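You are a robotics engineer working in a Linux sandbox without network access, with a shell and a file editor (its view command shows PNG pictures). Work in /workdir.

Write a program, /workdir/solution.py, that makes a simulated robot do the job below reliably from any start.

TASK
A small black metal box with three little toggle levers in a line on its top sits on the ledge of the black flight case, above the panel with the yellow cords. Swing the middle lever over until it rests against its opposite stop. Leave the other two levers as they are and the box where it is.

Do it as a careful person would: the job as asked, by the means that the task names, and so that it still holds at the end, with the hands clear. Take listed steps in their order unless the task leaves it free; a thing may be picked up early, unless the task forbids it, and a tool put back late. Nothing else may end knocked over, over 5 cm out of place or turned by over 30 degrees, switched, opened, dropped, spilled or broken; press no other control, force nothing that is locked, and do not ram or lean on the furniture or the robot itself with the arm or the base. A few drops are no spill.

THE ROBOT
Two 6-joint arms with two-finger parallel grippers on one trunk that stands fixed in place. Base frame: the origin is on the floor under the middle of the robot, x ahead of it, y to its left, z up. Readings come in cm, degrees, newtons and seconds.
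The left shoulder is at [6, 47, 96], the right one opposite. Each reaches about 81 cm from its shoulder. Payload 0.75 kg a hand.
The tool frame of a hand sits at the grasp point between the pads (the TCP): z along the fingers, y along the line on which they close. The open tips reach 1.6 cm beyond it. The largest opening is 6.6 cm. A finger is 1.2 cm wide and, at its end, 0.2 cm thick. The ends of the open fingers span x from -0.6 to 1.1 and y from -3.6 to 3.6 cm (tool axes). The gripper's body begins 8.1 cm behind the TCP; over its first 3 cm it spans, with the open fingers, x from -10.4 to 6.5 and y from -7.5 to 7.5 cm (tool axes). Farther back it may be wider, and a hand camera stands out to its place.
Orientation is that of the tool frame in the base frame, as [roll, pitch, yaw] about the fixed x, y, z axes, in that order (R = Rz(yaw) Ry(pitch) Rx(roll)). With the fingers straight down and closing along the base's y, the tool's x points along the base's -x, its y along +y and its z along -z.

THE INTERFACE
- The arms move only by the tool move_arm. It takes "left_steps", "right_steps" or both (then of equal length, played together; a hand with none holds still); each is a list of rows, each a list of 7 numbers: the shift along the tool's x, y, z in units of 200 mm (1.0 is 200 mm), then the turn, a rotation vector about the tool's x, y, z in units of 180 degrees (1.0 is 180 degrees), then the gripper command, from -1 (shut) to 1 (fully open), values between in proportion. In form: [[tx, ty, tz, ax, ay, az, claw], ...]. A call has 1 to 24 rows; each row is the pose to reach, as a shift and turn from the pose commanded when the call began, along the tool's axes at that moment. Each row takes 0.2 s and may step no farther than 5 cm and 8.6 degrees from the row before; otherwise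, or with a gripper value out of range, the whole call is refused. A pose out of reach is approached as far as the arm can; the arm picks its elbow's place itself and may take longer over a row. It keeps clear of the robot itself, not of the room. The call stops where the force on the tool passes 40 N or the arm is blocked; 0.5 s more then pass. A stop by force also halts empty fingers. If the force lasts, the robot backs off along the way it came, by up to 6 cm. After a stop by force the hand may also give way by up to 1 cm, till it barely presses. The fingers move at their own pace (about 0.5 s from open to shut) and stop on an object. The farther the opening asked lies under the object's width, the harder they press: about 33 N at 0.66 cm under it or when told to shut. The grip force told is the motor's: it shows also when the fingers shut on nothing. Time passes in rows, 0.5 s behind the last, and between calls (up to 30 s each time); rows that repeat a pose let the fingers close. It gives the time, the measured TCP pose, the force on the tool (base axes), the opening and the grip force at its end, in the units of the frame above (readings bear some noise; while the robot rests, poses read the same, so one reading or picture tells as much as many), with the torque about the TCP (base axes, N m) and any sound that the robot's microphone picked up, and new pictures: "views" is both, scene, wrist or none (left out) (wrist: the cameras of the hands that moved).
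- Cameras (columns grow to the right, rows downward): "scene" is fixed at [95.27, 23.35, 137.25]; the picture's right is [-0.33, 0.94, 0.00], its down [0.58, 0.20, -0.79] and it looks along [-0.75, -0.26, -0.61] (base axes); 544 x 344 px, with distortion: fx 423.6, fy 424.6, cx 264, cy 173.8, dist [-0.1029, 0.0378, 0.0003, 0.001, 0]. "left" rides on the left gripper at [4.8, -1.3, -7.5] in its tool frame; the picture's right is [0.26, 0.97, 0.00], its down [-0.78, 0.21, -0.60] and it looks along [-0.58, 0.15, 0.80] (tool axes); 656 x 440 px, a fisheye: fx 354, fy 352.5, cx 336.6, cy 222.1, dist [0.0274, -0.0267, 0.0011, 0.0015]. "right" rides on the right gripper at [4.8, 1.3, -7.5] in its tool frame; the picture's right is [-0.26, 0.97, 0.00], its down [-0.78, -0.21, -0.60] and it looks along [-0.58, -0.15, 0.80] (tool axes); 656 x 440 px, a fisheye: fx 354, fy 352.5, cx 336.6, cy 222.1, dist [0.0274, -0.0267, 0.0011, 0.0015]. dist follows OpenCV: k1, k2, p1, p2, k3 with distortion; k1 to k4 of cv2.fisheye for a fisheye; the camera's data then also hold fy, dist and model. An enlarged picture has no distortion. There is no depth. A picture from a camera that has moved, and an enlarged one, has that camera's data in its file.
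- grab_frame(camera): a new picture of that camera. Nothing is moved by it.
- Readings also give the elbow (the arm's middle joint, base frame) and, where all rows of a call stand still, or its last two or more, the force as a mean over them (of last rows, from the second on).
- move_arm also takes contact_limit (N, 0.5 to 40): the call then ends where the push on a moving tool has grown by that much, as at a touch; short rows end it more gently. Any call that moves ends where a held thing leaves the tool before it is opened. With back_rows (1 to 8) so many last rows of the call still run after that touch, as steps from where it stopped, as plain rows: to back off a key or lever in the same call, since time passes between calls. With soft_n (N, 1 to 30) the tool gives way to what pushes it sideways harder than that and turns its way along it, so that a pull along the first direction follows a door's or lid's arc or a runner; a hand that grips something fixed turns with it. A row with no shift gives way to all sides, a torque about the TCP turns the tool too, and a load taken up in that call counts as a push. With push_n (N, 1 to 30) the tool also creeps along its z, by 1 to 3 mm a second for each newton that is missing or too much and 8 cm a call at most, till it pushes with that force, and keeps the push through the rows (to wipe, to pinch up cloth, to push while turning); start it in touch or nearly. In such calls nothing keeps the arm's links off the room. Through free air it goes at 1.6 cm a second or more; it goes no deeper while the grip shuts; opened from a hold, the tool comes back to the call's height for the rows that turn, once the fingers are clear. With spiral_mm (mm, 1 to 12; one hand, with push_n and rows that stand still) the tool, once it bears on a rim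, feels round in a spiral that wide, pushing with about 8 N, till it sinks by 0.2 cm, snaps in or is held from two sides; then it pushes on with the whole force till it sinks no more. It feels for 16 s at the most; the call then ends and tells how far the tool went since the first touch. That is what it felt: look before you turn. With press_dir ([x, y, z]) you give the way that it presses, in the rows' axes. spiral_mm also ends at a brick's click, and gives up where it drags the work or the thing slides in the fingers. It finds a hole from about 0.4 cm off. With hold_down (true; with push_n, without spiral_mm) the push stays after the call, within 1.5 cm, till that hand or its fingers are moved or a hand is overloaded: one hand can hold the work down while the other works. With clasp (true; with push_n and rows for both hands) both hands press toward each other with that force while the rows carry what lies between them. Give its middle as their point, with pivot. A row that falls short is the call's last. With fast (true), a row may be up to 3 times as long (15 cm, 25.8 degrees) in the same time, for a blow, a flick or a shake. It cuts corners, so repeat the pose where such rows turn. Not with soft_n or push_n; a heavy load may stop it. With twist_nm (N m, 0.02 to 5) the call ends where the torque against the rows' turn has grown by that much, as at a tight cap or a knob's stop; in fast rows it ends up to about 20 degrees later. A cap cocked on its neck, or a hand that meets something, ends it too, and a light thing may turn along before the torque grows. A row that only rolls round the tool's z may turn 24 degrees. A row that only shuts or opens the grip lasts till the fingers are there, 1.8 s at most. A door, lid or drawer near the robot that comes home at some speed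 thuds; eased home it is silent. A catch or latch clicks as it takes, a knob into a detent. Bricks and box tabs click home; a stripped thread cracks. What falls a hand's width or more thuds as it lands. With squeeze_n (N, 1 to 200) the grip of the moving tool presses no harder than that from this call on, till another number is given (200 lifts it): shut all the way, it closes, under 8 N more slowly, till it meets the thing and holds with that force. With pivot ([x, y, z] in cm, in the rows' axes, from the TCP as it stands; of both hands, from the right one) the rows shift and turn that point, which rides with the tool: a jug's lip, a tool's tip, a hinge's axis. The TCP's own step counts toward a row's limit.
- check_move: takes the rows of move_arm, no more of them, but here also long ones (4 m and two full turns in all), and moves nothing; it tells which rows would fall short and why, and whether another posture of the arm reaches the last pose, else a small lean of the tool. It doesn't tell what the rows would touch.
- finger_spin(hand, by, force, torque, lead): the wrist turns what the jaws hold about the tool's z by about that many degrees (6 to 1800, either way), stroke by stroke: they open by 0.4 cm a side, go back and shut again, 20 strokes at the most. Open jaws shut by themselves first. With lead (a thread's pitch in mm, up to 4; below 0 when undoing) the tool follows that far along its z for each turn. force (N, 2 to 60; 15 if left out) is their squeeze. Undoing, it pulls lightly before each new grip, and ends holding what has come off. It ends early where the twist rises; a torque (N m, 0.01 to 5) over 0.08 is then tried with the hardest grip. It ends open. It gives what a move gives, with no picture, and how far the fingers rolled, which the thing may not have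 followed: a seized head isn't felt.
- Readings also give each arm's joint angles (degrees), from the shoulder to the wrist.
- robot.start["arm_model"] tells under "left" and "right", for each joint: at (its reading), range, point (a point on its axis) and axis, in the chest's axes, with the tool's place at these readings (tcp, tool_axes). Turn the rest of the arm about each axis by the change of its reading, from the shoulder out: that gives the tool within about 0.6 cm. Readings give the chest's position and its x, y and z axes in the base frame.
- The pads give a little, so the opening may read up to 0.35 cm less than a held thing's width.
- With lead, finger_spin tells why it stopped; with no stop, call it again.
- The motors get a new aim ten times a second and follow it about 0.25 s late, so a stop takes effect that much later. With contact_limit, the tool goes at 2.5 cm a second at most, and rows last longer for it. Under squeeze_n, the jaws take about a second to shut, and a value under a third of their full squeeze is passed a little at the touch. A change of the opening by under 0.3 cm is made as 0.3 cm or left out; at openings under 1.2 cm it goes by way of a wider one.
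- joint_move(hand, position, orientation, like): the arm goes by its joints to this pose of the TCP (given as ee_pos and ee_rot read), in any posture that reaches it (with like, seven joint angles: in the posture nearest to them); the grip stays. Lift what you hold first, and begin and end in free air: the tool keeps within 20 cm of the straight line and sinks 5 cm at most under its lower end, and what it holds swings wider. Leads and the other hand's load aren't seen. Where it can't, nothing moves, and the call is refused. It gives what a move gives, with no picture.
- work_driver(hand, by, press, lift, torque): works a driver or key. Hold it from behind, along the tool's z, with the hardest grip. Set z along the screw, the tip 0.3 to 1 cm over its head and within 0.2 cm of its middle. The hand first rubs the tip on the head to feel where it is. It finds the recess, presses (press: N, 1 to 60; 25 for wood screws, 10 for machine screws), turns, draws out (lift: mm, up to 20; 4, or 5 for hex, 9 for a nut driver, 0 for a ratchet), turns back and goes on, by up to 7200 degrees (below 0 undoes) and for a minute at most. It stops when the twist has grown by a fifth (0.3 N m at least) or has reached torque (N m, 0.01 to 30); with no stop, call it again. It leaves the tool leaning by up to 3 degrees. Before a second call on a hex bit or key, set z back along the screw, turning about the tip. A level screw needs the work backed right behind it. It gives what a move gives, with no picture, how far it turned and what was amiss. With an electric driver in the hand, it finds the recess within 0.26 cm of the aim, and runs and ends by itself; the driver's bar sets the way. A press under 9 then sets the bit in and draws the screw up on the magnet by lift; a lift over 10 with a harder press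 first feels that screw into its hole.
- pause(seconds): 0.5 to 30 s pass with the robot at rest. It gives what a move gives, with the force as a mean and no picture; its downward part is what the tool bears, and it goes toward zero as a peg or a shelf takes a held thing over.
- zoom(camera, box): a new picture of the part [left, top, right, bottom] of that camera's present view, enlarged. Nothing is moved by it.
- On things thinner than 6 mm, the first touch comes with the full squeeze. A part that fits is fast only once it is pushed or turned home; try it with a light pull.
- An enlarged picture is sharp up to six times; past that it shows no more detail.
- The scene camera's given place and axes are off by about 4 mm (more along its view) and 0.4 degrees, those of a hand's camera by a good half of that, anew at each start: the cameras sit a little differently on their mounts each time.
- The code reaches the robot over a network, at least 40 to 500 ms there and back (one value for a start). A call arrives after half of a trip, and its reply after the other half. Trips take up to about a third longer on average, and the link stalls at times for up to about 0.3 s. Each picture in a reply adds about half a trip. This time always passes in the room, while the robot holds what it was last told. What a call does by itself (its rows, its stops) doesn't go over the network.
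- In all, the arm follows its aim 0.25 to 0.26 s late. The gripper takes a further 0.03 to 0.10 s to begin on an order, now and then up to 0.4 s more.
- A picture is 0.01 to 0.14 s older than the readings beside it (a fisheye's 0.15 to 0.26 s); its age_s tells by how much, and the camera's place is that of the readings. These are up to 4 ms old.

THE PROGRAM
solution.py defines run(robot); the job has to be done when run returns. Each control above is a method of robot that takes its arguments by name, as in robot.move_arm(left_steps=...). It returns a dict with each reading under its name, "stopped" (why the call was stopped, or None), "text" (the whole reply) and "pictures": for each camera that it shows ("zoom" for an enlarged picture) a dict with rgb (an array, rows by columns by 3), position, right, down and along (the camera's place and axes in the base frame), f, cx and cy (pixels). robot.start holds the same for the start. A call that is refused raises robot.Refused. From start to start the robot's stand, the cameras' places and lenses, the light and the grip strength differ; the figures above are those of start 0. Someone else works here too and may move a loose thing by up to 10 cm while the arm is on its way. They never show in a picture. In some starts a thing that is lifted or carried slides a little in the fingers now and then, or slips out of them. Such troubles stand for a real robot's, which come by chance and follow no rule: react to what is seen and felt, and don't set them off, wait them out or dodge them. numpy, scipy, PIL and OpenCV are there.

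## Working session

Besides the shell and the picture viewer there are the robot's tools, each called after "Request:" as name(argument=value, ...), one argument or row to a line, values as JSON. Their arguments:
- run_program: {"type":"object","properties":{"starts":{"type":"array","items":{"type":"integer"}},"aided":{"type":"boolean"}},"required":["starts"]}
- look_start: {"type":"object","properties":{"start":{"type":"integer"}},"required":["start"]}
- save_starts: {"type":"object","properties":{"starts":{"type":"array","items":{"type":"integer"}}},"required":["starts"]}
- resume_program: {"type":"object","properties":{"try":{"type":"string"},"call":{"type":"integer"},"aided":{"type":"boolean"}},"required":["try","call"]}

Start 0 reads:
clock: 0.0
left_ee_pos: [26.29, 12.34, 107.88]
left_ee_rot: [179.3, -0.3, 179.9]
left_ft_force: [-0.7, 1.3, -0.1]
left_moment: [-0.03, -0.05, 0.01]
left_width: 6.6
left_finger_force: 0.1
left_joint angles: [59.7, 9.1, 0.0, 74.9, 0.0, 96.9, 59.6]
left_elbow: [11.4, 37.79, 124.69]
right_ee_pos: [32.94, -12.99, 101.76]
right_ee_rot: [-179.5, -0.4, -179.9]
right_ft_force: [1.2, -0.2, 0.3]
right_moment: [-0.02, 0.02, -0.01]
right_width: 6.6
right_finger_force: 0.0
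right_joint angles: [51.6, 15.3, 0.0, 77.8, 0.1, 87.6, 51.4]
right_elbow: [14.5, -36.29, 123.41]
chest position: [-0.01, 0.01, 96.0]
chest axes: [[1.0, 0.0, 0.0], [0.0, 1.0, 0.0], [0.0, 0.0, 1.0]]
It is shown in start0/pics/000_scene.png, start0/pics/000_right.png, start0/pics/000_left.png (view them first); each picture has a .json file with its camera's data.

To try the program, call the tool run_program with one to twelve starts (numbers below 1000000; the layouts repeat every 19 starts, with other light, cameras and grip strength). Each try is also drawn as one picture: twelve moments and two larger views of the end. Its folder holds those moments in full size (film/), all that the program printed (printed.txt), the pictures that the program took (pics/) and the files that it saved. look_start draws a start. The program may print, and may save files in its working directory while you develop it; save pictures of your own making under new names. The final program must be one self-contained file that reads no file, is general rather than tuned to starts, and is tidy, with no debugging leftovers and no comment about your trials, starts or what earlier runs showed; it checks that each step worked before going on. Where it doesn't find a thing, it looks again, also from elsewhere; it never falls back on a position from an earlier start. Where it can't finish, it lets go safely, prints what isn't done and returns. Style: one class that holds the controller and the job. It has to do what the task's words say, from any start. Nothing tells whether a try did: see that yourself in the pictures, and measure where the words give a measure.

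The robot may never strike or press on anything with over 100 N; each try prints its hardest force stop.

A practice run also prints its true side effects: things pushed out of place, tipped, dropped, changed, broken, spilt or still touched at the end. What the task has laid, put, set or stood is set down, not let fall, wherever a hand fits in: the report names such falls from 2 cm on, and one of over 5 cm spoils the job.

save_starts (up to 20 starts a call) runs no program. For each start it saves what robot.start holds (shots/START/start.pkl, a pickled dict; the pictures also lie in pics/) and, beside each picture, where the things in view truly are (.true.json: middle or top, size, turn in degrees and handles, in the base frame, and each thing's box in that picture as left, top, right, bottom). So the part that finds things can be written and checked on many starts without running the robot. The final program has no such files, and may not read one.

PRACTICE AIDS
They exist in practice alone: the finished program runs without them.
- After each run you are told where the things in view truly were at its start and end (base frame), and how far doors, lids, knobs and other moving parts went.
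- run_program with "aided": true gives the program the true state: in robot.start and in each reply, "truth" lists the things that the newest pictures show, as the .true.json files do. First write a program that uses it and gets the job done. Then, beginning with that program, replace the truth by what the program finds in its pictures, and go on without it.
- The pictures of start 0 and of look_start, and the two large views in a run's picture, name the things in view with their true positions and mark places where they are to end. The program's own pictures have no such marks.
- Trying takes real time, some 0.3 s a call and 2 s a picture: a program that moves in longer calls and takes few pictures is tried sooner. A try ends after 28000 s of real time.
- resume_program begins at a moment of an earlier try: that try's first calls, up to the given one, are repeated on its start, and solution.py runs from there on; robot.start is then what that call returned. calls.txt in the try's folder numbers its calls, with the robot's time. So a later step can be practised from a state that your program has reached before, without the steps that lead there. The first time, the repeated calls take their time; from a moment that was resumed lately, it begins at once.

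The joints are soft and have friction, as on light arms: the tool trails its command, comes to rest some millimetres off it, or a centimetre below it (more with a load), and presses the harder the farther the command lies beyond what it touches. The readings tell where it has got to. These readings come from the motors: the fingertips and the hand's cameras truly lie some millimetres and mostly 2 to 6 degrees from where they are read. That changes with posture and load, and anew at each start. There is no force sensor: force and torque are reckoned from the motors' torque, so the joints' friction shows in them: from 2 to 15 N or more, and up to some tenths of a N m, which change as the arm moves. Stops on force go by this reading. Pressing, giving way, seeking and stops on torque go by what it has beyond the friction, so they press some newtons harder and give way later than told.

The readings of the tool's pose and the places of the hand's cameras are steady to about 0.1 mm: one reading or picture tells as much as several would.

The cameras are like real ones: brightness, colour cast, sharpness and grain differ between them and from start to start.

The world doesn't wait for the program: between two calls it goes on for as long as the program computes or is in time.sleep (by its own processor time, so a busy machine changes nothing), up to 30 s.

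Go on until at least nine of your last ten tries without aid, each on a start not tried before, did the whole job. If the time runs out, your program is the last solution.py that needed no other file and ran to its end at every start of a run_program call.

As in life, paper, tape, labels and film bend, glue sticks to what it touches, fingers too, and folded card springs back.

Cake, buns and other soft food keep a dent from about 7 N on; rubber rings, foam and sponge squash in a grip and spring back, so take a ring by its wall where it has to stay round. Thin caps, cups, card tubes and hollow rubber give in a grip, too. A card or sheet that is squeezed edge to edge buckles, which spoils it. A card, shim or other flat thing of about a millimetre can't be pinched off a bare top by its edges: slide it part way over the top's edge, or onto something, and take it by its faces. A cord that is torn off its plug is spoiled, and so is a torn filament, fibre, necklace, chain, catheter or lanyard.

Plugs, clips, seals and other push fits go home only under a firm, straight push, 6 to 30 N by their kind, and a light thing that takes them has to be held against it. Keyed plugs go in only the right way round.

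```bash
cd /workdir; ls -laR . | head -50; cat start0/pics/*.json
```

```text
.:
total 16
drwxr-xr-x  4 agent agent 4096 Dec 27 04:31 .
drwxr-xr-x 22 root  root  4096 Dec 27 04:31 ..
drwxr-xr-x  2 agent agent 4096 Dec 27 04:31 pics
drwxr-xr-x  3 agent agent 4096 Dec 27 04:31 start0

./pics:
total 8
drwxr-xr-x 2 agent agent 4096 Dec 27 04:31 .
drwxr-xr-x 4 agent agent 4096 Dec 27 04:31 ..

./start0:
total 12
drwxr-xr-x 3 agent agent 4096 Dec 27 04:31 .
drwxr-xr-x 4 agent agent 4096 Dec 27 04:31 ..
drwxr-xr-x 2 agent agent 4096 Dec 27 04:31 pics

./start0/pics:
total 1176
drwxr-xr-x 2 agent agent   4096 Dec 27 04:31 .
drwxr-xr-x 3 agent agent   4096 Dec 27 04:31 ..
-rw-r--r-- 1 agent agent    270 Jan  1  1970 000_left.json
-rw-r--r-- 1 agent agent 448627 Jan  1  1970 000_left.png
-rw-r--r-- 1 agent agent    273 Jan  1  1970 000_right.json
-rw-r--r-- 1 agent agent 446419 Jan  1  1970 000_right.png
-rw-r--r-- 1 agent agent    273 Jan  1  1970 000_scene.json
-rw-r--r-- 1 agent agent 284619 Jan  1  1970 000_scene.png
{"position": [21.6, 10.93, 115.36], "right": [-0.2551, 0.9668, 0.0124], "down": [0.7795, 0.198, 0.5944], "along": [0.5722, 0.1611, -0.8041], "f": 354.0, "cx": 336.6, "cy": 222.1, "fy": 352.5, "dist": [0.0274, -0.0267, 0.0011, 0.0015], "model": "fisheye", "age_s": 0.177}{"position": [28.31, -11.63, 109.26], "right": [0.2538, 0.9672, -0.0108], "down": [0.7803, -0.1981, 0.5932], "along": [0.5716, -0.159, -0.805], "f": 354.0, "cx": 336.6, "cy": 222.1, "fy": 352.5, "dist": [0.0274, -0.0267, 0.0011, 0.0015], "model": "fisheye", "age_s": 0.215}{"position": [95.27, 23.35, 137.25], "right": [-0.3348, 0.9423, 0.0], "down": [0.5763, 0.2048, -0.7912], "along": [-0.7455, -0.2649, -0.6116], "f": 423.6, "cx": 264.0, "cy": 173.8, "fy": 424.6, "dist": [-0.1029, 0.0378, 0.0003, 0.001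, 0], "model": "radial", "age_s": 0.072}
```

View /workdir/start0/pics/000_scene.png

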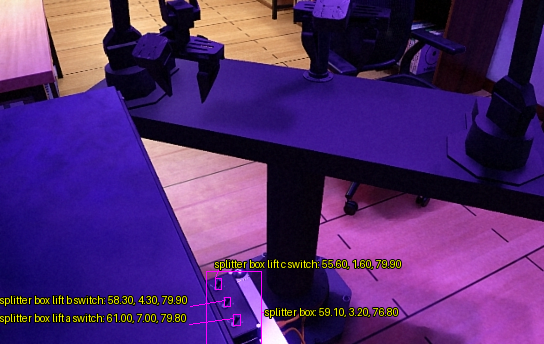

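View /workdir/start0/pics/000_right.png

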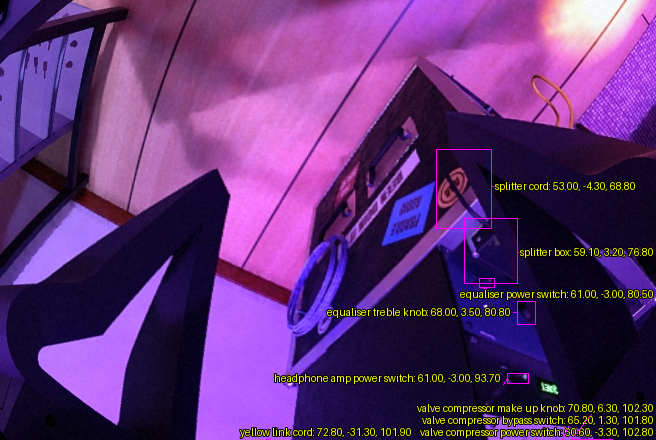

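View /workdir/start0/pics/000_left.png

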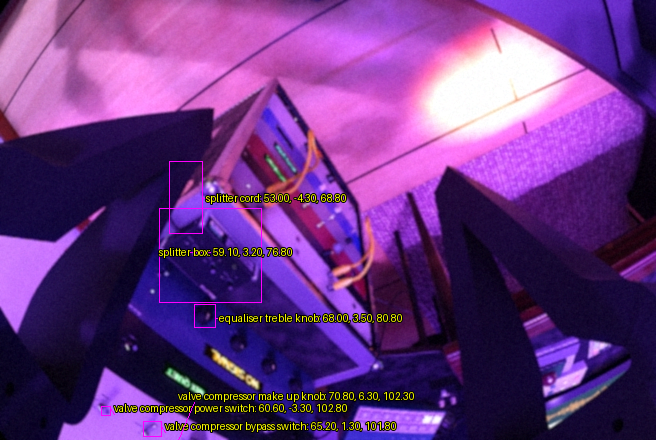

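Request:
save_starts(
  starts=[0,1,2,3,4,5,6,7,8,9,10,11,12,13,14,15,16,17,18],
)

```text
shots/0: start.pkl, pics/000_scene.true.json, pics/000_right.true.json, pics/000_left.true.json
shots/1: start.pkl, pics/000_scene.true.json, pics/000_right.true.json, pics/000_left.true.json
shots/2: start.pkl, pics/000_scene.true.json, pics/000_right.true.json, pics/000_left.true.json
shots/3: start.pkl, pics/000_scene.true.json, pics/000_right.true.json, pics/000_left.true.json
shots/4: start.pkl, pics/000_scene.true.json, pics/000_right.true.json, pics/000_left.true.json
shots/5: start.pkl, pics/000_scene.true.json, pics/000_right.true.json, pics/000_left.true.json
shots/6: start.pkl, pics/000_scene.true.json, pics/000_right.true.json, pics/000_left.true.json
shots/7: start.pkl, pics/000_scene.true.json, pics/000_right.true.json, pics/000_left.true.json
shots/8: start.pkl, pics/000_scene.true.json, pics/000_right.true.json, pics/000_left.true.json
shots/9: start.pkl, pics/000_scene.true.json, pics/000_right.true.json, pics/000_left.true.json
shots/10: start.pkl, pics/000_scene.true.json, pics/000_right.true.json, pics/000_left.true.json
shots/11: start.pkl, pics/000_scene.true.json, pics/000_right.true.json, pics/000_left.true.json
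shots/12: start.pkl, pics/000_scene.true.json, pics/000_right.true.json, pics/000_left.true.json
shots/13: start.pkl, pics/000_scene.true.json, pics/000_right.true.json, pics/000_left.true.json
shots/14: start.pkl, pics/000_scene.true.json, pics/000_right.true.json, pics/000_left.true.json
shots/15: start.pkl, pics/000_scene.true.json, pics/000_right.true.json, pics/000_left.true.json
shots/16: start.pkl, pics/000_scene.true.json, pics/000_right.true.json, pics/000_left.true.json
shots/17: start.pkl, pics/000_scene.true.json, pics/000_right.true.json, pics/000_left.true.json
shots/18: start.pkl, pics/000_scene.true.json, pics/000_right.true.json, pics/000_left.true.json
```

Request:
look_start(
  start=1,
)

```text
clock: 0.0
left_ee_pos: [33.13, 12.59, 103.97]
left_ee_rot: [179.4, -0.5, 180.0]
left_ft_force: [0.1, -0.2, 0.0]
left_moment: [-0.03, -0.03, -0.01]
left_width: 6.59
left_finger_force: 0.0
left_joint angles: [51.8, 16.2, 0.0, 72.2, 0.0, 92.3, 51.7]
left_elbow: [14.71, 35.91, 123.1]
right_ee_pos: [31.0, -17.04, 106.57]
right_ee_rot: [-179.8, -0.4, -179.9]
right_ft_force: [-0.4, 0.7, 0.8]
right_moment: [-0.08, 0.04, 0.01]
right_width: 6.59
right_finger_force: 0.1
right_joint angles: [50.0, 6.3, 0.0, 81.1, 0.3, 93.1, 49.9]
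right_elbow: [11.91, -40.0, 125.2]
chest position: [0.01, -0.0, 95.99]
chest axes: [[1.0, 0.0, 0.0], [0.0, 1.0, 0.0], [0.0, 0.0, 1.0]]
pictures: runs/002_start1/pics/000_scene.png, runs/002_start1/pics/000_right.png, runs/002_start1/pics/000_left.png
```

```bash
cd /workdir; ls -R shots/0; cat shots/0/pics/*.true.json; python3 -c "
import pickle
s=pickle.load(open('shots/0/start.pkl','rb'))
for k,v in s.items():
    if k=='pictures':
        for c,p in v.items(): print(c,{a:(b if a!='rgb' else b.shape) for a,b in p.items()})
    else: print(k,v)
"; nproc; python3 -c "import cv2,scipy,numpy;print(cv2.__version__,scipy.__version__,numpy.__version__)"; pip list 2>/dev/null
```

```text
shots/0:
pics
start.pkl

shots/0/pics:
000_left.json
000_left.png
000_left.true.json
000_right.json
000_right.png
000_right.true.json
000_scene.json
000_scene.png
000_scene.true.json
{"time_s": 0.0, "things": [{"name": "splitter box lift b switch", "centre": [58.3, 4.3, 79.9], "handles": [[58.2, 4.4, 80.1]], "moves": "turns", "axis": [0.71, 0.71, -0.01], "pivot": [58.6, 3.9, 78.6], "now": -0.0, "shut_open": [0.0, 44.0]}, {"name": "valve compressor power switch", "centre": [60.6, -3.3, 102.8], "handles": [[60.4, -3.1, 103.0]], "moves": "turns", "axis": [0.71, 0.71, 0.0], "pivot": [61.5, -4.2, 102.3], "now": 44.0, "shut_open": [0.0, 44.0], "box": [101, 406, 110, 415]}, {"name": "headphone amp power switch", "centre": [61.0, -3.0, 93.7], "handles": [[60.8, -2.8, 93.8]], "moves": "turns", "axis": [0.71, 0.71, 0.0], "pivot": [61.9, -3.9, 93.2], "now": 44.0, "shut_open": [0.0, 44.0]}, {"name": "splitter box lift c switch", "centre": [55.6, 1.6, 79.9], "handles": [[55.5, 1.7, 80.2]], "moves": "turns", "axis": [0.71, 0.71, -0.01], "pivot": [56.0, 1.2, 78.6], "now": -0.0, "shut_open": [0.0, 44.0]}, {"name":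 "valve compressor bypass switch", "centre": [65.2, 1.3, 101.8], "handles": [[65.0, 1.5, 101.7]], "moves": "turns", "axis": [0.71, 0.71, 0.0], "pivot": [66.1, 0.4, 102.3], "now": -0.0, "shut_open": [0.0, 44.0], "box": [143, 421, 161, 436]}, {"name": "equaliser power switch", "centre": [61.0, -3.0, 80.5], "handles": [[60.8, -2.8, 80.6]], "moves": "turns", "axis": [0.71, 0.71, 0.0], "pivot": [61.9, -3.9, 80.0], "now": 44.0, "shut_open": [0.0, 44.0]}, {"name": "splitter cord", "centre": [53.0, -4.3, 68.8], "corners": [[55.6, -1.7, 76.8], [55.6, -1.7, 76.8], [52.3, -5.0, 66.5], [52.3, -5.0, 66.5]], "top_z": 76.8, "box": [169, 161, 202, 233]}, {"name": "splitter box", "centre": [59.1, 3.2, 76.8], "size": [12.0, 9.0, 3.5], "yaw": -135.0, "tilt": 1, "foot_top_z": [75.0, 78.7], "box": [159, 208, 261, 302]}, {"name": "splitter box lift a switch", "centre": [61.0, 7.0, 79.8], "handles": [[60.9, 7.1, 80.1]], "moves": "turns", "axis": [0.71, 0.71, -0.01], "pivot": [61.3, 6.6, 78.5], "now": -0.0, "shut_open": [0.0, 44.0]}, {"name": "valve compressor make up knob", "centre": [70.8, 6.3, 102.3], "handles": [[70.7, 6.4, 102.3]], "moves": "turns", "axis": [0.71, -0.71, 0.0], "pivot": [71.4, 5.7, 102.3], "now": -0.0, "shut_open": [0.0, 270.0], "box": [178, 440, 210, 469]}, {"name": "yellow link cord", "centre": [72.8, -31.3, 101.9], "corners": [[80.8, -34.5, 106.0], [70.1, -23.9, 110.0], [68.5, -27.0, 106.6], [78.0, -36.4, 103.2]], "top_z": 110.0}, {"name": "equaliser treble knob", "centre": [68.0, 3.5, 80.8], "handles": [[67.9, 3.5, 80.8]], "moves": "turns", "axis": [0.71, -0.71, 0.0], "pivot": [68.6, 2.8, 80.8], "now": 135.0, "shut_open": [0.0, 270.0], "box": [194, 304, 215, 327]}]}{"time_s": 0.0, "things": [{"name": "splitter box lift b switch", "centre": [58.3, 4.3, 79.9], "handles":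 [[58.2, 4.4, 80.1]], "moves": "turns", "axis": [0.71, 0.71, -0.01], "pivot": [58.6, 3.9, 78.6], "now": -0.0, "shut_open": [0.0, 44.0]}, {"name": "valve compressor power switch", "centre": [60.6, -3.3, 102.8], "handles": [[60.4, -3.1, 103.0]], "moves": "turns", "axis": [0.71, 0.71, 0.0], "pivot": [61.5, -4.2, 102.3], "now": 44.0, "shut_open": [0.0, 44.0], "box": [523, 457, 550, 475]}, {"name": "headphone amp power switch", "centre": [61.0, -3.0, 93.7], "handles": [[60.8, -2.8, 93.8]], "moves": "turns", "axis": [0.71, 0.71, 0.0], "pivot": [61.9, -3.9, 93.2], "now": 44.0, "shut_open": [0.0, 44.0], "box": [507, 373, 528, 383]}, {"name": "splitter box lift c switch", "centre": [55.6, 1.6, 79.9], "handles": [[55.5, 1.7, 80.2]], "moves": "turns", "axis": [0.71, 0.71, -0.01], "pivot": [56.0, 1.2, 78.6], "now": -0.0, "shut_open": [0.0, 44.0]}, {"name": "valve compressor bypass switch", "centre": [65.2, 1.3, 101.8], "handles": [[65.0, 1.5, 101.7]], "moves": "turns", "axis": [0.71, 0.71, 0.0], "pivot": [66.1, 0.4, 102.3], "now": -0.0, "shut_open": [0.0, 44.0], "box": [559, 446, 577, 465]}, {"name": "equaliser power switch", "centre": [61.0, -3.0, 80.5], "handles": [[60.8, -2.8, 80.6]], "moves": "turns", "axis": [0.71, 0.71, 0.0], "pivot": [61.9, -3.9, 80.0], "now": 44.0, "shut_open": [0.0, 44.0], "box": [479, 278, 494, 287]}, {"name": "splitter cord", "centre": [53.0, -4.3, 68.8], "corners": [[55.6, -1.7, 76.8], [55.6, -1.7, 76.8], [52.3, -5.0, 66.5], [52.3, -5.0, 66.5]], "top_z": 76.8, "box": [436, 149, 491, 228]}, {"name": "splitter box", "centre": [59.1, 3.2, 76.8], "size": [12.0, 9.0, 3.5], "yaw": -135.0, "tilt": 1, "foot_top_z": [75.0, 78.7], "box": [464, 218, 517, 283]}, {"name": "splitter box lift a switch", "centre": [61.0, 7.0, 79.8], "handles": [[60.9, 7.1, 80.1]], "moves":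 "turns", "axis": [0.71, 0.71, -0.01], "pivot": [61.3, 6.6, 78.5], "now": -0.0, "shut_open": [0.0, 44.0]}, {"name": "valve compressor make up knob", "centre": [70.8, 6.3, 102.3], "handles": [[70.7, 6.4, 102.3]], "moves": "turns", "axis": [0.71, -0.71, 0.0], "pivot": [71.4, 5.7, 102.3], "now": -0.0, "shut_open": [0.0, 270.0], "box": [571, 439, 612, 482]}, {"name": "yellow link cord", "centre": [72.8, -31.3, 101.9], "corners": [[80.8, -34.5, 106.0], [70.1, -23.9, 110.0], [68.5, -27.0, 106.6], [78.0, -36.4, 103.2]], "top_z": 110.0, "box": [240, 448, 300, 556]}, {"name": "equaliser treble knob", "centre": [68.0, 3.5, 80.8], "handles": [[67.9, 3.5, 80.8]], "moves": "turns", "axis": [0.71, -0.71, 0.0], "pivot": [68.6, 2.8, 80.8], "now": 135.0, "shut_open": [0.0, 270.0], "box": [517, 301, 535, 324]}]}{"time_s": 0.0, "things": [{"name": "splitter box lift b switch", "centre": [58.3, 4.3, 79.9], "handles": [[58.2, 4.4, 80.1]], "moves": "turns", "axis": [0.71, 0.71, -0.01], "pivot": [58.6, 3.9, 78.6], "now": -0.0, "shut_open": [0.0, 44.0], "box": [224, 297, 230, 306]}, {"name": "valve compressor power switch", "centre": [60.6, -3.3, 102.8], "handles": [[60.4, -3.1, 103.0]], "moves": "turns", "axis": [0.71, 0.71, 0.0], "pivot": [61.5, -4.2, 102.3], "now": 44.0, "shut_open": [0.0, 44.0]}, {"name": "headphone amp power switch", "centre": [61.0, -3.0, 93.7], "handles": [[60.8, -2.8, 93.8]], "moves": "turns", "axis": [0.71, 0.71, 0.0], "pivot": [61.9, -3.9, 93.2], "now": 44.0, "shut_open": [0.0, 44.0]}, {"name": "splitter box lift c switch", "centre": [55.6, 1.6, 79.9], "handles": [[55.5, 1.7, 80.2]], "moves": "turns", "axis": [0.71, 0.71, -0.01], "pivot": [56.0, 1.2, 78.6], "now": -0.0, "shut_open": [0.0, 44.0], "box": [215, 278, 221, 289]}, {"name": "valve compressor bypass switch",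 "centre": [65.2, 1.3, 101.8], "handles": [[65.0, 1.5, 101.7]], "moves": "turns", "axis": [0.71, 0.71, 0.0], "pivot": [66.1, 0.4, 102.3], "now": -0.0, "shut_open": [0.0, 44.0]}, {"name": "equaliser power switch", "centre": [61.0, -3.0, 80.5], "handles": [[60.8, -2.8, 80.6]], "moves": "turns", "axis": [0.71, 0.71, 0.0], "pivot": [61.9, -3.9, 80.0], "now": 44.0, "shut_open": [0.0, 44.0]}, {"name": "splitter cord", "centre": [53.0, -4.3, 68.8], "corners": [[55.6, -1.7, 76.8], [55.6, -1.7, 76.8], [52.3, -5.0, 66.5], [52.3, -5.0, 66.5]], "top_z": 76.8}, {"name": "splitter box", "centre": [59.1, 3.2, 76.8], "size": [12.0, 9.0, 3.5], "yaw": -135.0, "tilt": 1, "foot_top_z": [75.0, 78.7], "box": [206, 271, 261, 349]}, {"name": "splitter box lift a switch", "centre": [61.0, 7.0, 79.8], "handles": [[60.9, 7.1, 80.1]], "moves": "turns", "axis": [0.71, 0.71, -0.01], "pivot": [61.3, 6.6, 78.5], "now": -0.0, "shut_open": [0.0, 44.0], "box": [233, 314, 240, 325]}, {"name": "valve compressor make up knob", "centre": [70.8, 6.3, 102.3], "handles": [[70.7, 6.4, 102.3]], "moves": "turns", "axis": [0.71, -0.71, 0.0], "pivot": [71.4, 5.7, 102.3], "now": -0.0, "shut_open": [0.0, 270.0]}, {"name": "yellow link cord", "centre": [72.8, -31.3, 101.9], "corners": [[80.8, -34.5, 106.0], [70.1, -23.9, 110.0], [68.5, -27.0, 106.6], [78.0, -36.4, 103.2]], "top_z": 110.0}, {"name": "equaliser treble knob", "centre": [68.0, 3.5, 80.8], "handles": [[67.9, 3.5, 80.8]], "moves": "turns", "axis": [0.71, -0.71, 0.0], "pivot": [68.6, 2.8, 80.8], "now": 135.0, "shut_open": [0.0, 270.0]}]}stopped None
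text clock: 0.0
left_ee_pos: [26.29, 12.34, 107.88]
left_ee_rot: [179.3, -0.3, 179.9]
left_ft_force: [-0.7, 1.3, -0.1]
left_moment: [-0.03, -0.05, 0.01]
left_width: 6.6
left_finger_force: 0.1
left_joint angles: [59.7, 9.1, 0.0, 74.9, 0.0, 96.9, 59.6]
left_elbow: [11.4, 37.79, 124.69]
right_ee_pos: [32.94, -12.99, 101.76]
right_ee_rot: [-179.5, -0.4, -179.9]
right_ft_force: [1.2, -0.2, 0.3]
right_moment: [-0.02, 0.02, -0.01]
right_width: 6.6
right_finger_force: 0.0
right_joint angles: [51.6, 15.3, 0.0, 77.8, 0.1, 87.6, 51.4]
right_elbow: [14.5, -36.29, 123.41]
chest position: [-0.01, 0.01, 96.0]
chest axes: [[1.0, 0.0, 0.0], [0.0, 1.0, 0.0], [0.0, 0.0, 1.0]]
clock 0.0
left_ee_pos [26.29, 12.34, 107.88]
left_ee_rot [179.3, -0.3, 179.9]
left_ft_force [-0.7, 1.3, -0.1]
left_moment [-0.03, -0.05, 0.01]
left_width 6.6
left_finger_force 0.1
left_joint angles [59.7, 9.1, 0.0, 74.9, 0.0, 96.9, 59.6]
left_elbow [11.4, 37.79, 124.69]
right_ee_pos [32.94, -12.99, 101.76]
right_ee_rot [-179.5, -0.4, -179.9]
right_ft_force [1.2, -0.2, 0.3]
right_moment [-0.02, 0.02, -0.01]
right_width 6.6
right_finger_force 0.0
right_joint angles [51.6, 15.3, 0.0, 77.8, 0.1, 87.6, 51.4]
right_elbow [14.5, -36.29, 123.41]
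chest position [-0.01, 0.01, 96.0]
chest axes [[1.0, 0.0, 0.0], [0.0, 1.0, 0.0], [0.0, 0.0, 1.0]]
scene {'position': array([ 95.27,  23.35, 137.25]), 'right': array([-0.3348,  0.9423,  0.    ]), 'down': array([ 0.5763,  0.2048, -0.7912]), 'along': array([-0.7455, -0.2649, -0.6116]), 'f': 423.6, 'cx': 264.0, 'cy': 173.8, 'fy': 424.6, 'dist': array([-0.1029,  0.0378,  0.0003,  0.001 ,  0.    ]), 'model': 'radial', 'age_s': 0.072, 'rgb': (344, 544, 3)}
right {'position': array([ 28.31, -11.63, 109.26]), 'right': array([ 0.2538,  0.9672, -0.0108]), 'down': array([ 0.7803, -0.1981,  0.5932]), 'along': array([ 0.5716, -0.159 , -0.805 ]), 'f': 354.0, 'cx': 336.6, 'cy': 222.1, 'fy': 352.5, 'dist': array([ 0.0274, -0.0267,  0.0011,  0.0015]), 'model': 'fisheye', 'age_s': 0.215, 'rgb': (440, 656, 3)}
left {'position': array([ 21.6 ,  10.93, 115.36]), 'right': array([-0.2551,  0.9668,  0.0124]), 'down': array([0.7795, 0.198 , 0.5944]), 'along': array([ 0.5722,  0.1611, -0.8041]), 'f': 354.0, 'cx': 336.6, 'cy': 222.1, 'fy': 352.5, 'dist': array([ 0.0274, -0.0267,  0.0011,  0.0015]), 'model': 'fisheye', 'age_s': 0.177, 'rgb': (440, 656, 3)}
arm_model {'left': {'at': [59.68, 9.06, 0.0, 74.86, 0.0, 96.86, 59.57], 'range': [[-175.0, 175.0], [-104.0, 70.0], [0.0, 0.0], [2.0, 178.0], [-175.0, 175.0], [-105.0, 126.0], [-175.0, 175.0]], 'point': [[6.0, 47.0, -4.8], [6.0, 47.0, 0.0], [6.0, 47.0, 0.0], [11.35, 37.85, 28.69], [21.39, 20.68, 30.81], [26.41, 12.09, 31.87], [26.34, 12.22, 21.39]], 'axis': [[0.0, 0.0, -1.0], [0.8632, 0.5048, 0.0], [0.0, 0.0, 0.0], [0.8632, 0.5048, 0.0], [-0.502, 0.8584, -0.1059], [0.8632, 0.5048, 0.0], [0.0068, -0.0117, 0.9999]], 'slides': [False, False, False, False, False, False, False], 'tcp': [26.28, 12.33, 11.89], 'tool_axes': [[-1.0, 0.0012, 0.0061], [0.0013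, 0.9999, 0.0117], [-0.006, 0.0117, -0.9999]]}, 'right': {'at': [51.59, 15.29, 0.0, 77.82, 0.05, 87.57, 51.44], 'range': [[-175.0, 175.0], [-104.0, 70.0], [0.0, 0.0], [2.0, 178.0], [-175.0, 175.0], [-105.0, 126.0], [-175.0, 175.0]], 'point': [[6.0, -47.0, -4.81], [6.0, -47.0, 0.0], [6.0, -47.0, 0.0], [14.48, -36.3, 27.37], [26.89, -20.65, 26.28], [33.09, -12.83, 25.74], [33.01, -12.92, 15.27]], 'axis': [[0.0, 0.0, 1.0], [-0.7836, 0.6213, 0.0], [0.0, 0.0, 0.0], [-0.7836, 0.6213, 0.0], [0.6203, 0.7825, -0.0542], [-0.7836, 0.6213, 0.0009], [-0.0081, -0.0087, -0.9999]], 'slides': [False, False, False, False, False, False, False], 'tcp': [32.94, -13.0, 5.77], 'tool_axes': [[-1.0, -0.0017, 0.0073], [-0.0018, 1.0, -0.0087], [-0.0073, -0.0087, -0.9999]]}}
2
4.12.0 1.16.1 2.3.5
```

View /workdir/runs/002_start1/pics/000_scene.png

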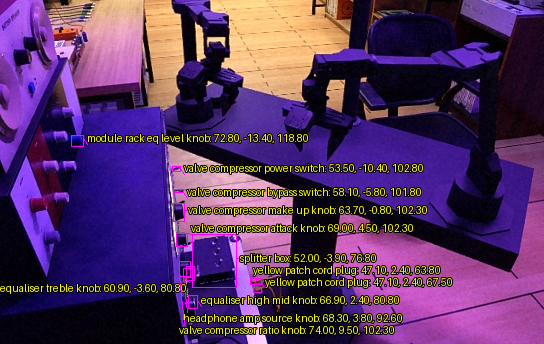

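View /workdir/runs/002_start1/pics/000_left.png

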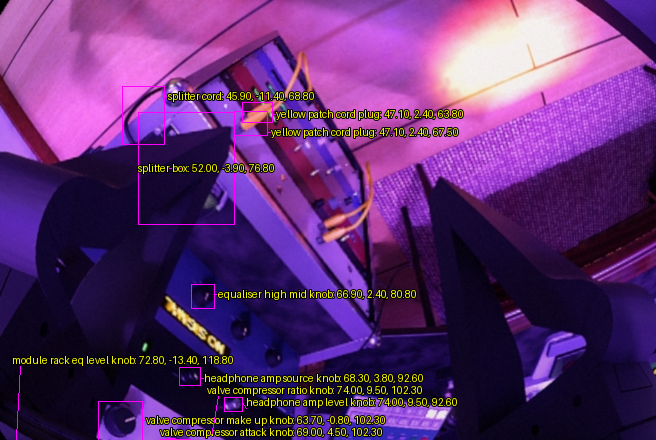

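```bash
cd /workdir; cat > tab.py <<'E'
import json,pickle,numpy as np
for s in range(19):
    T={}
    for c in ['scene','left','right']:
        for t in json.load(open(f'shots/{s}/pics/000_{c}.true.json'))['things']:
            T.setdefault(t['name'],t)
    st=pickle.load(open(f'shots/{s}/start.pkl','rb'))
    b=T.get('splitter box')
    print(s,'box',b and (b['centre'],b['size'],b['yaw'],b['tilt']), 'L',st['left_ee_pos'],'R',st['right_ee_pos'],'cam',st['pictures']['scene']['position'], st['pictures']['scene']['along'],st['pictures']['scene']['f'])
    for k in 'abc':
        t=T.get(f'splitter box lift {k} switch')
        if t: print('    ',k,t['pivot'],t['handles'],t['axis'],t['now'],t['shut_open'])
    for k in ['equaliser power switch','equaliser treble knob']:
        t=T.get(k)
        if t: print('    ',k,t['pivot'],t['axis'])
E
python3 tab.py
python3 - <<'E'
import pickle,numpy as np,cv2
for c in ['scene','left','right']:
    ims=[]
    for s in range(19):
        st=pickle.load(open(f'/workdir/shots/{s}/start.pkl','rb'))
        im=st['pictures'][c]['rgb'][:,:,::-1].copy()
        im=cv2.resize(im,(480,int(480*im.shape[0]/im.shape[1])),interpolation=cv2.INTER_AREA)
        cv2.putText(im,str(s),(5,20),0,0.7,(0,255,0),2)
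        ims.append(im)
    h=min(i.shape[0] for i in ims)
    ims=[i[:h] for i in ims]
    ims.append(ims[0]*0)
    cv2.imwrite(f'/workdir/pics/all_{c}.png',np.vstack([np.hstack(ims[i:i+4]) for i in range(0,20,4)]))
E
```

```text
0 box ([59.1, 3.2, 76.8], [12.0, 9.0, 3.5], -135.0, 1) L [26.29, 12.34, 107.88] R [32.94, -12.99, 101.76] cam [ 95.27  23.35 137.25] [-0.7455 -0.2649 -0.6116] 423.6
     a [61.3, 6.6, 78.5] [[60.9, 7.1, 80.1]] [0.71, 0.71, -0.01] -0.0 [0.0, 44.0]
     b [58.6, 3.9, 78.6] [[58.2, 4.4, 80.1]] [0.71, 0.71, -0.01] -0.0 [0.0, 44.0]
     c [56.0, 1.2, 78.6] [[55.5, 1.7, 80.2]] [0.71, 0.71, -0.01] -0.0 [0.0, 44.0]
     equaliser power switch [61.9, -3.9, 80.0] [0.71, 0.71, 0.0]
     equaliser treble knob [68.6, 2.8, 80.8] [0.71, -0.71, 0.0]
1 box ([52.0, -3.9, 76.8], [12.0, 9.0, 3.5], -135.0, 1) L [33.13, 12.59, 103.97] R [31.0, -17.04, 106.57] cam [107.1   45.93 155.45] [-0.6875 -0.4375 -0.5796] 429.0
     equaliser treble knob [61.5, -4.2, 80.8] [0.71, -0.71, 0.0]
2 box None L [30.08, 18.82, 111.37] R [26.48, -11.78, 109.09] cam [ 77.21  48.12 132.41] [-0.5805 -0.6254 -0.5214] 429.0
     a [57.8, 3.1, 78.5] [[57.4, 3.5, 80.1]] [0.71, 0.71, -0.01] -0.0 [0.0, 44.0]
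     b [55.1, 0.4, 78.6] [[54.7, 0.8, 80.1]] [0.71, 0.71, -0.01] -0.0 [0.0, 44.0]
     c [52.4, -2.3, 78.6] [[52.0, -1.8, 80.2]] [0.71, 0.71, -0.01] -0.0 [0.0, 44.0]
     equaliser power switch [58.3, -7.4, 80.0] [0.71, 0.71, 0.0]
3 box ([59.1, 3.2, 76.8], [12.0, 9.0, 3.5], -135.0, 1) L [30.11, 18.61, 111.26] R [28.33, -5.98, 104.49] cam [100.27  57.03 168.08] [-0.5683 -0.4564 -0.6846] 429.0
4 box ([52.0, -3.9, 76.8], [12.0, 9.0, 3.5], -135.0, 1) L [32.53, 14.13, 104.19] R [25.98, -12.92, 110.46] cam [ 52.98  33.72 154.85] [-0.2598 -0.5493 -0.7942] 429.0
     equaliser power switch [54.8, -11.0, 80.0] [0.71, 0.71, 0.0]
     equaliser treble knob [61.5, -4.2, 80.8] [0.71, -0.71, 0.0]
5 box ([55.5, -0.3, 76.8], [12.0, 9.0, 3.5], -135.0, 1) L [36.33, 20.75, 101.86] R [33.93, -10.16, 101.66] cam [ 66.28  34.12 153.85] [-0.403  -0.438  -0.8036] 429.0
     b [55.1, 0.4, 78.6] [[54.7, 0.8, 80.1]] [0.71, 0.71, -0.01] -0.0 [0.0, 44.0]
     c [52.4, -2.3, 78.6] [[52.0, -1.8, 80.2]] [0.71, 0.71, -0.01] -0.0 [0.0, 44.0]
     equaliser power switch [58.3, -7.4, 80.0] [0.71, 0.71, 0.0]
     equaliser treble knob [65.1, -0.7, 80.8] [0.71, -0.71, 0.0]
6 box ([59.1, 3.2, 76.8], [12.0, 9.0, 3.5], -135.0, 1) L [31.77, 15.72, 105.0] R [28.53, -5.35, 108.85] cam [ 81.89  30.93 148.4 ] [-0.5815 -0.3384 -0.7398] 429.0
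     a [61.3, 6.6, 78.5] [[60.9, 7.1, 80.1]] [0.71, 0.71, -0.01] -0.0 [0.0, 44.0]
     b [58.6, 3.9, 78.6] [[58.2, 4.4, 80.1]] [0.71, 0.71, -0.01] -0.0 [0.0, 44.0]
     c [56.0, 1.3, 78.6] [[55.5, 1.7, 80.2]] [0.71, 0.71, -0.01] -0.0 [0.0, 44.0]
     equaliser power switch [61.9, -3.9, 80.0] [0.71, 0.71, 0.0]
7 box ([52.0, -3.9, 76.8], [12.0, 9.0, 3.5], -135.0, 1) L [33.58, 11.22, 101.68] R [36.46, -20.45, 101.85] cam [ 76.04  25.94 145.15] [-0.569  -0.4088 -0.7135] 429.0
     a [54.3, -0.5, 78.5] [[53.8, 0.0, 80.1]] [0.71, 0.71, -0.01] -0.0 [0.0, 44.0]
     b [51.6, -3.2, 78.6] [[51.1, -2.7, 80.1]] [0.71, 0.71, -0.01] -0.0 [0.0, 44.0]
     c [48.9, -5.8, 78.6] [[48.5, -5.4, 80.2]] [0.71, 0.71, -0.01] -0.0 [0.0, 44.0]
     equaliser power switch [54.8, -11.0, 80.0] [0.71, 0.71, 0.0]
     equaliser treble knob [61.5, -4.2, 80.8] [0.71, -0.71, 0.0]
8 box ([55.5, -0.3, 76.8], [12.0, 9.0, 3.5], -135.0, 1) L [31.13, 16.95, 106.62] R [27.0, -10.49, 107.72] cam [ 65.51  34.66 153.6 ] [-0.4088 -0.4563 -0.7904] 429.0
     equaliser power switch [58.3, -7.4, 80.0] [0.71, 0.71, 0.0]
9 box None L [29.19, 20.09, 111.81] R [27.92, -7.88, 107.73] cam [ 62.45  43.7  154.66] [-0.3377 -0.5335 -0.7755] 429.0
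     equaliser power switch [61.9, -3.9, 80.0] [0.71, 0.71, 0.0]
10 box ([52.0, -3.9, 76.8], [12.0, 9.0, 3.5], -135.0, 1) L [37.3, 19.0, 101.75] R [33.07, -12.64, 101.75] cam [ 68.83  45.06 139.33] [-0.4567 -0.6511 -0.6063] 429.0
     a [54.3, -0.5, 78.5] [[53.8, 0.0, 80.1]] [0.71, 0.71, -0.01] -0.0 [0.0, 44.0]
     b [51.6, -3.2, 78.6] [[51.1, -2.7, 80.1]] [0.71, 0.71, -0.01] -0.0 [0.0, 44.0]
     c [48.9, -5.8, 78.6] [[48.5, -5.4, 80.2]] [0.71, 0.71, -0.01] -0.0 [0.0, 44.0]
     equaliser power switch [54.8, -11.0, 80.0] [0.71, 0.71, 0.0]
     equaliser treble knob [61.5, -4.2, 80.8] [0.71, -0.71, 0.0]
11 box ([55.5, -0.3, 76.8], [12.0, 9.0, 3.5], -135.0, 1) L [27.04, 10.6, 108.48] R [34.14, -9.34, 101.67] cam [ 53.12  57.98 137.88] [-0.2025 -0.7997 -0.5652] 429.0
     a [57.8, 3.1, 78.5] [[57.4, 3.5, 80.1]] [0.71, 0.71, -0.01] -0.0 [0.0, 44.0]
     c [52.4, -2.3, 78.6] [[52.0, -1.8, 80.2]] [0.71, 0.71, -0.01] -0.0 [0.0, 44.0]
     equaliser power switch [58.3, -7.4, 80.0] [0.71, 0.71, 0.0]
     equaliser treble knob [65.1, -0.7, 80.8] [0.71, -0.71, 0.0]
12 box ([59.1, 3.2, 76.8], [12.0, 9.0, 3.5], -135.0, 1) L [36.65, 20.2, 104.15] R [34.58, -7.71, 101.7] cam [ 97.62  27.22 132.28] [-0.7968 -0.2588 -0.546 ] 424.2
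     a [61.3, 6.6, 78.5] [[60.9, 7.1, 80.1]] [0.71, 0.71, -0.01] -0.0 [0.0, 44.0]
     b [58.6, 3.9, 78.6] [[58.2, 4.4, 80.1]] [0.71, 0.71, -0.01] -0.0 [0.0, 44.0]
     c [56.0, 1.2, 78.6] [[55.5, 1.7, 80.2]] [0.71, 0.71, -0.01] -0.0 [0.0, 44.0]
     equaliser treble knob [68.6, 2.8, 80.8] [0.71, -0.71, 0.0]
13 box ([52.0, -3.9, 76.8], [12.0, 9.0, 3.5], -135.0, 1) L [40.59, 21.99, 101.8] R [32.48, -14.02, 101.74] cam [ 85.53  15.01 145.06] [-0.677  -0.2499 -0.6922] 429.0
     a [54.3, -0.4, 78.5] [[53.8, 0.0, 80.1]] [0.71, 0.71, -0.01] -0.0 [0.0, 44.0]
     b [51.6, -3.1, 78.6] [[51.1, -2.7, 80.1]] [0.71, 0.71, -0.01] -0.0 [0.0, 44.0]
     c [48.9, -5.8, 78.6] [[48.5, -5.4, 80.2]] [0.71, 0.71, -0.01] -0.0 [0.0, 44.0]
     equaliser power switch [54.8, -10.9, 80.0] [0.71, 0.71, 0.0]
     equaliser treble knob [61.5, -4.2, 80.8] [0.71, -0.71, 0.0]
14 box ([55.5, -0.3, 76.8], [12.0, 9.0, 3.5], -135.0, 1) L [32.65, 13.8, 101.77] R [27.7, -8.6, 107.66] cam [ 82.41  21.59 147.34] [-0.6292 -0.2406 -0.739 ] 429.0
     a [57.8, 3.1, 78.5] [[57.4, 3.6, 80.1]] [0.71, 0.71, -0.01] -0.0 [0.0, 44.0]
     b [55.1, 0.4, 78.6] [[54.7, 0.9, 80.1]] [0.71, 0.71, -0.01] -0.0 [0.0, 44.0]
     c [52.4, -2.3, 78.6] [[52.0, -1.8, 80.2]] [0.71, 0.71, -0.01] -0.0 [0.0, 44.0]
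     equaliser power switch [58.3, -7.4, 80.0] [0.71, 0.71, 0.0]
     equaliser treble knob [65.1, -0.7, 80.8] [0.71, -0.71, 0.0]
15 box ([52.0, -3.9, 76.8], [12.0, 9.0, 3.5], -135.0, 1) L [31.69, 15.91, 106.91] R [27.49, -9.19, 105.97] cam [ 85.29  17.36 142.28] [-0.7183 -0.1801 -0.672 ] 427.0
     a [54.3, -0.5, 78.5] [[53.8, 0.0, 80.1]] [0.71, 0.71, -0.01] -0.0 [0.0, 44.0]
     b [51.6, -3.2, 78.6] [[51.1, -2.7, 80.1]] [0.71, 0.71, -0.01] -0.0 [0.0, 44.0]
     c [48.9, -5.8, 78.6] [[48.5, -5.4, 80.2]] [0.71, 0.71, -0.01] -0.0 [0.0, 44.0]
     equaliser treble knob [61.5, -4.2, 80.8] [0.71, -0.71, 0.0]
16 box ([55.5, -0.3, 76.8], [12.0, 9.0, 3.5], -135.0, 1) L [32.46, 14.14, 101.7] R [33.29, -12.11, 105.58] cam [ 86.22  31.45 138.  ] [-0.6836 -0.3934 -0.6148] 429.0
     a [57.8, 3.1, 78.5] [[57.4, 3.5, 80.1]] [0.71, 0.71, -0.01] -0.0 [0.0, 44.0]
     b [55.1, 0.4, 78.6] [[54.7, 0.8, 80.1]] [0.71, 0.71, -0.01] -0.0 [0.0, 44.0]
     c [52.4, -2.3, 78.6] [[52.0, -1.8, 80.2]] [0.71, 0.71, -0.01] -0.0 [0.0, 44.0]
     equaliser power switch [58.3, -7.4, 80.0] [0.71, 0.71, 0.0]
     equaliser treble knob [65.1, -0.7, 80.8] [0.71, -0.71, 0.0]
17 box ([52.0, -3.9, 76.8], [12.0, 9.0, 3.5], -135.0, 1) L [33.75, 10.8, 101.69] R [33.56, -11.18, 104.1] cam [ 64.84  44.72 139.98] [-0.3808 -0.6755 -0.6313] 429.0
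     a [54.3, -0.5, 78.5] [[53.8, 0.0, 80.1]] [0.71, 0.71, -0.01] -0.0 [0.0, 44.0]
     b [51.6, -3.2, 78.6] [[51.1, -2.7, 80.1]] [0.71, 0.71, -0.01] -0.0 [0.0, 44.0]
     c [48.9, -5.8, 78.6] [[48.5, -5.4, 80.2]] [0.71, 0.71, -0.01] -0.0 [0.0, 44.0]
     equaliser power switch [54.8, -11.0, 80.0] [0.71, 0.71, 0.0]
     equaliser treble knob [61.5, -4.2, 80.8] [0.71, -0.71, 0.0]
18 box ([55.5, -0.3, 76.8], [12.0, 9.0, 3.5], -135.0, 1) L [26.63, 11.51, 108.26] R [27.51, -9.33, 106.44] cam [ 81.11  16.67 150.74] [-0.6045 -0.1658 -0.7791] 429.0
     a [57.8, 3.1, 78.5] [[57.4, 3.5, 80.1]] [0.71, 0.71, -0.01] -0.0 [0.0, 44.0]
     b [55.1, 0.4, 78.6] [[54.7, 0.8, 80.1]] [0.71, 0.71, -0.01] -0.0 [0.0, 44.0]
     c [52.4, -2.3, 78.6] [[52.0, -1.8, 80.2]] [0.71, 0.71, -0.01] -0.0 [0.0, 44.0]
     equaliser power switch [58.3, -7.4, 80.0] [0.71, 0.71, 0.0]
```

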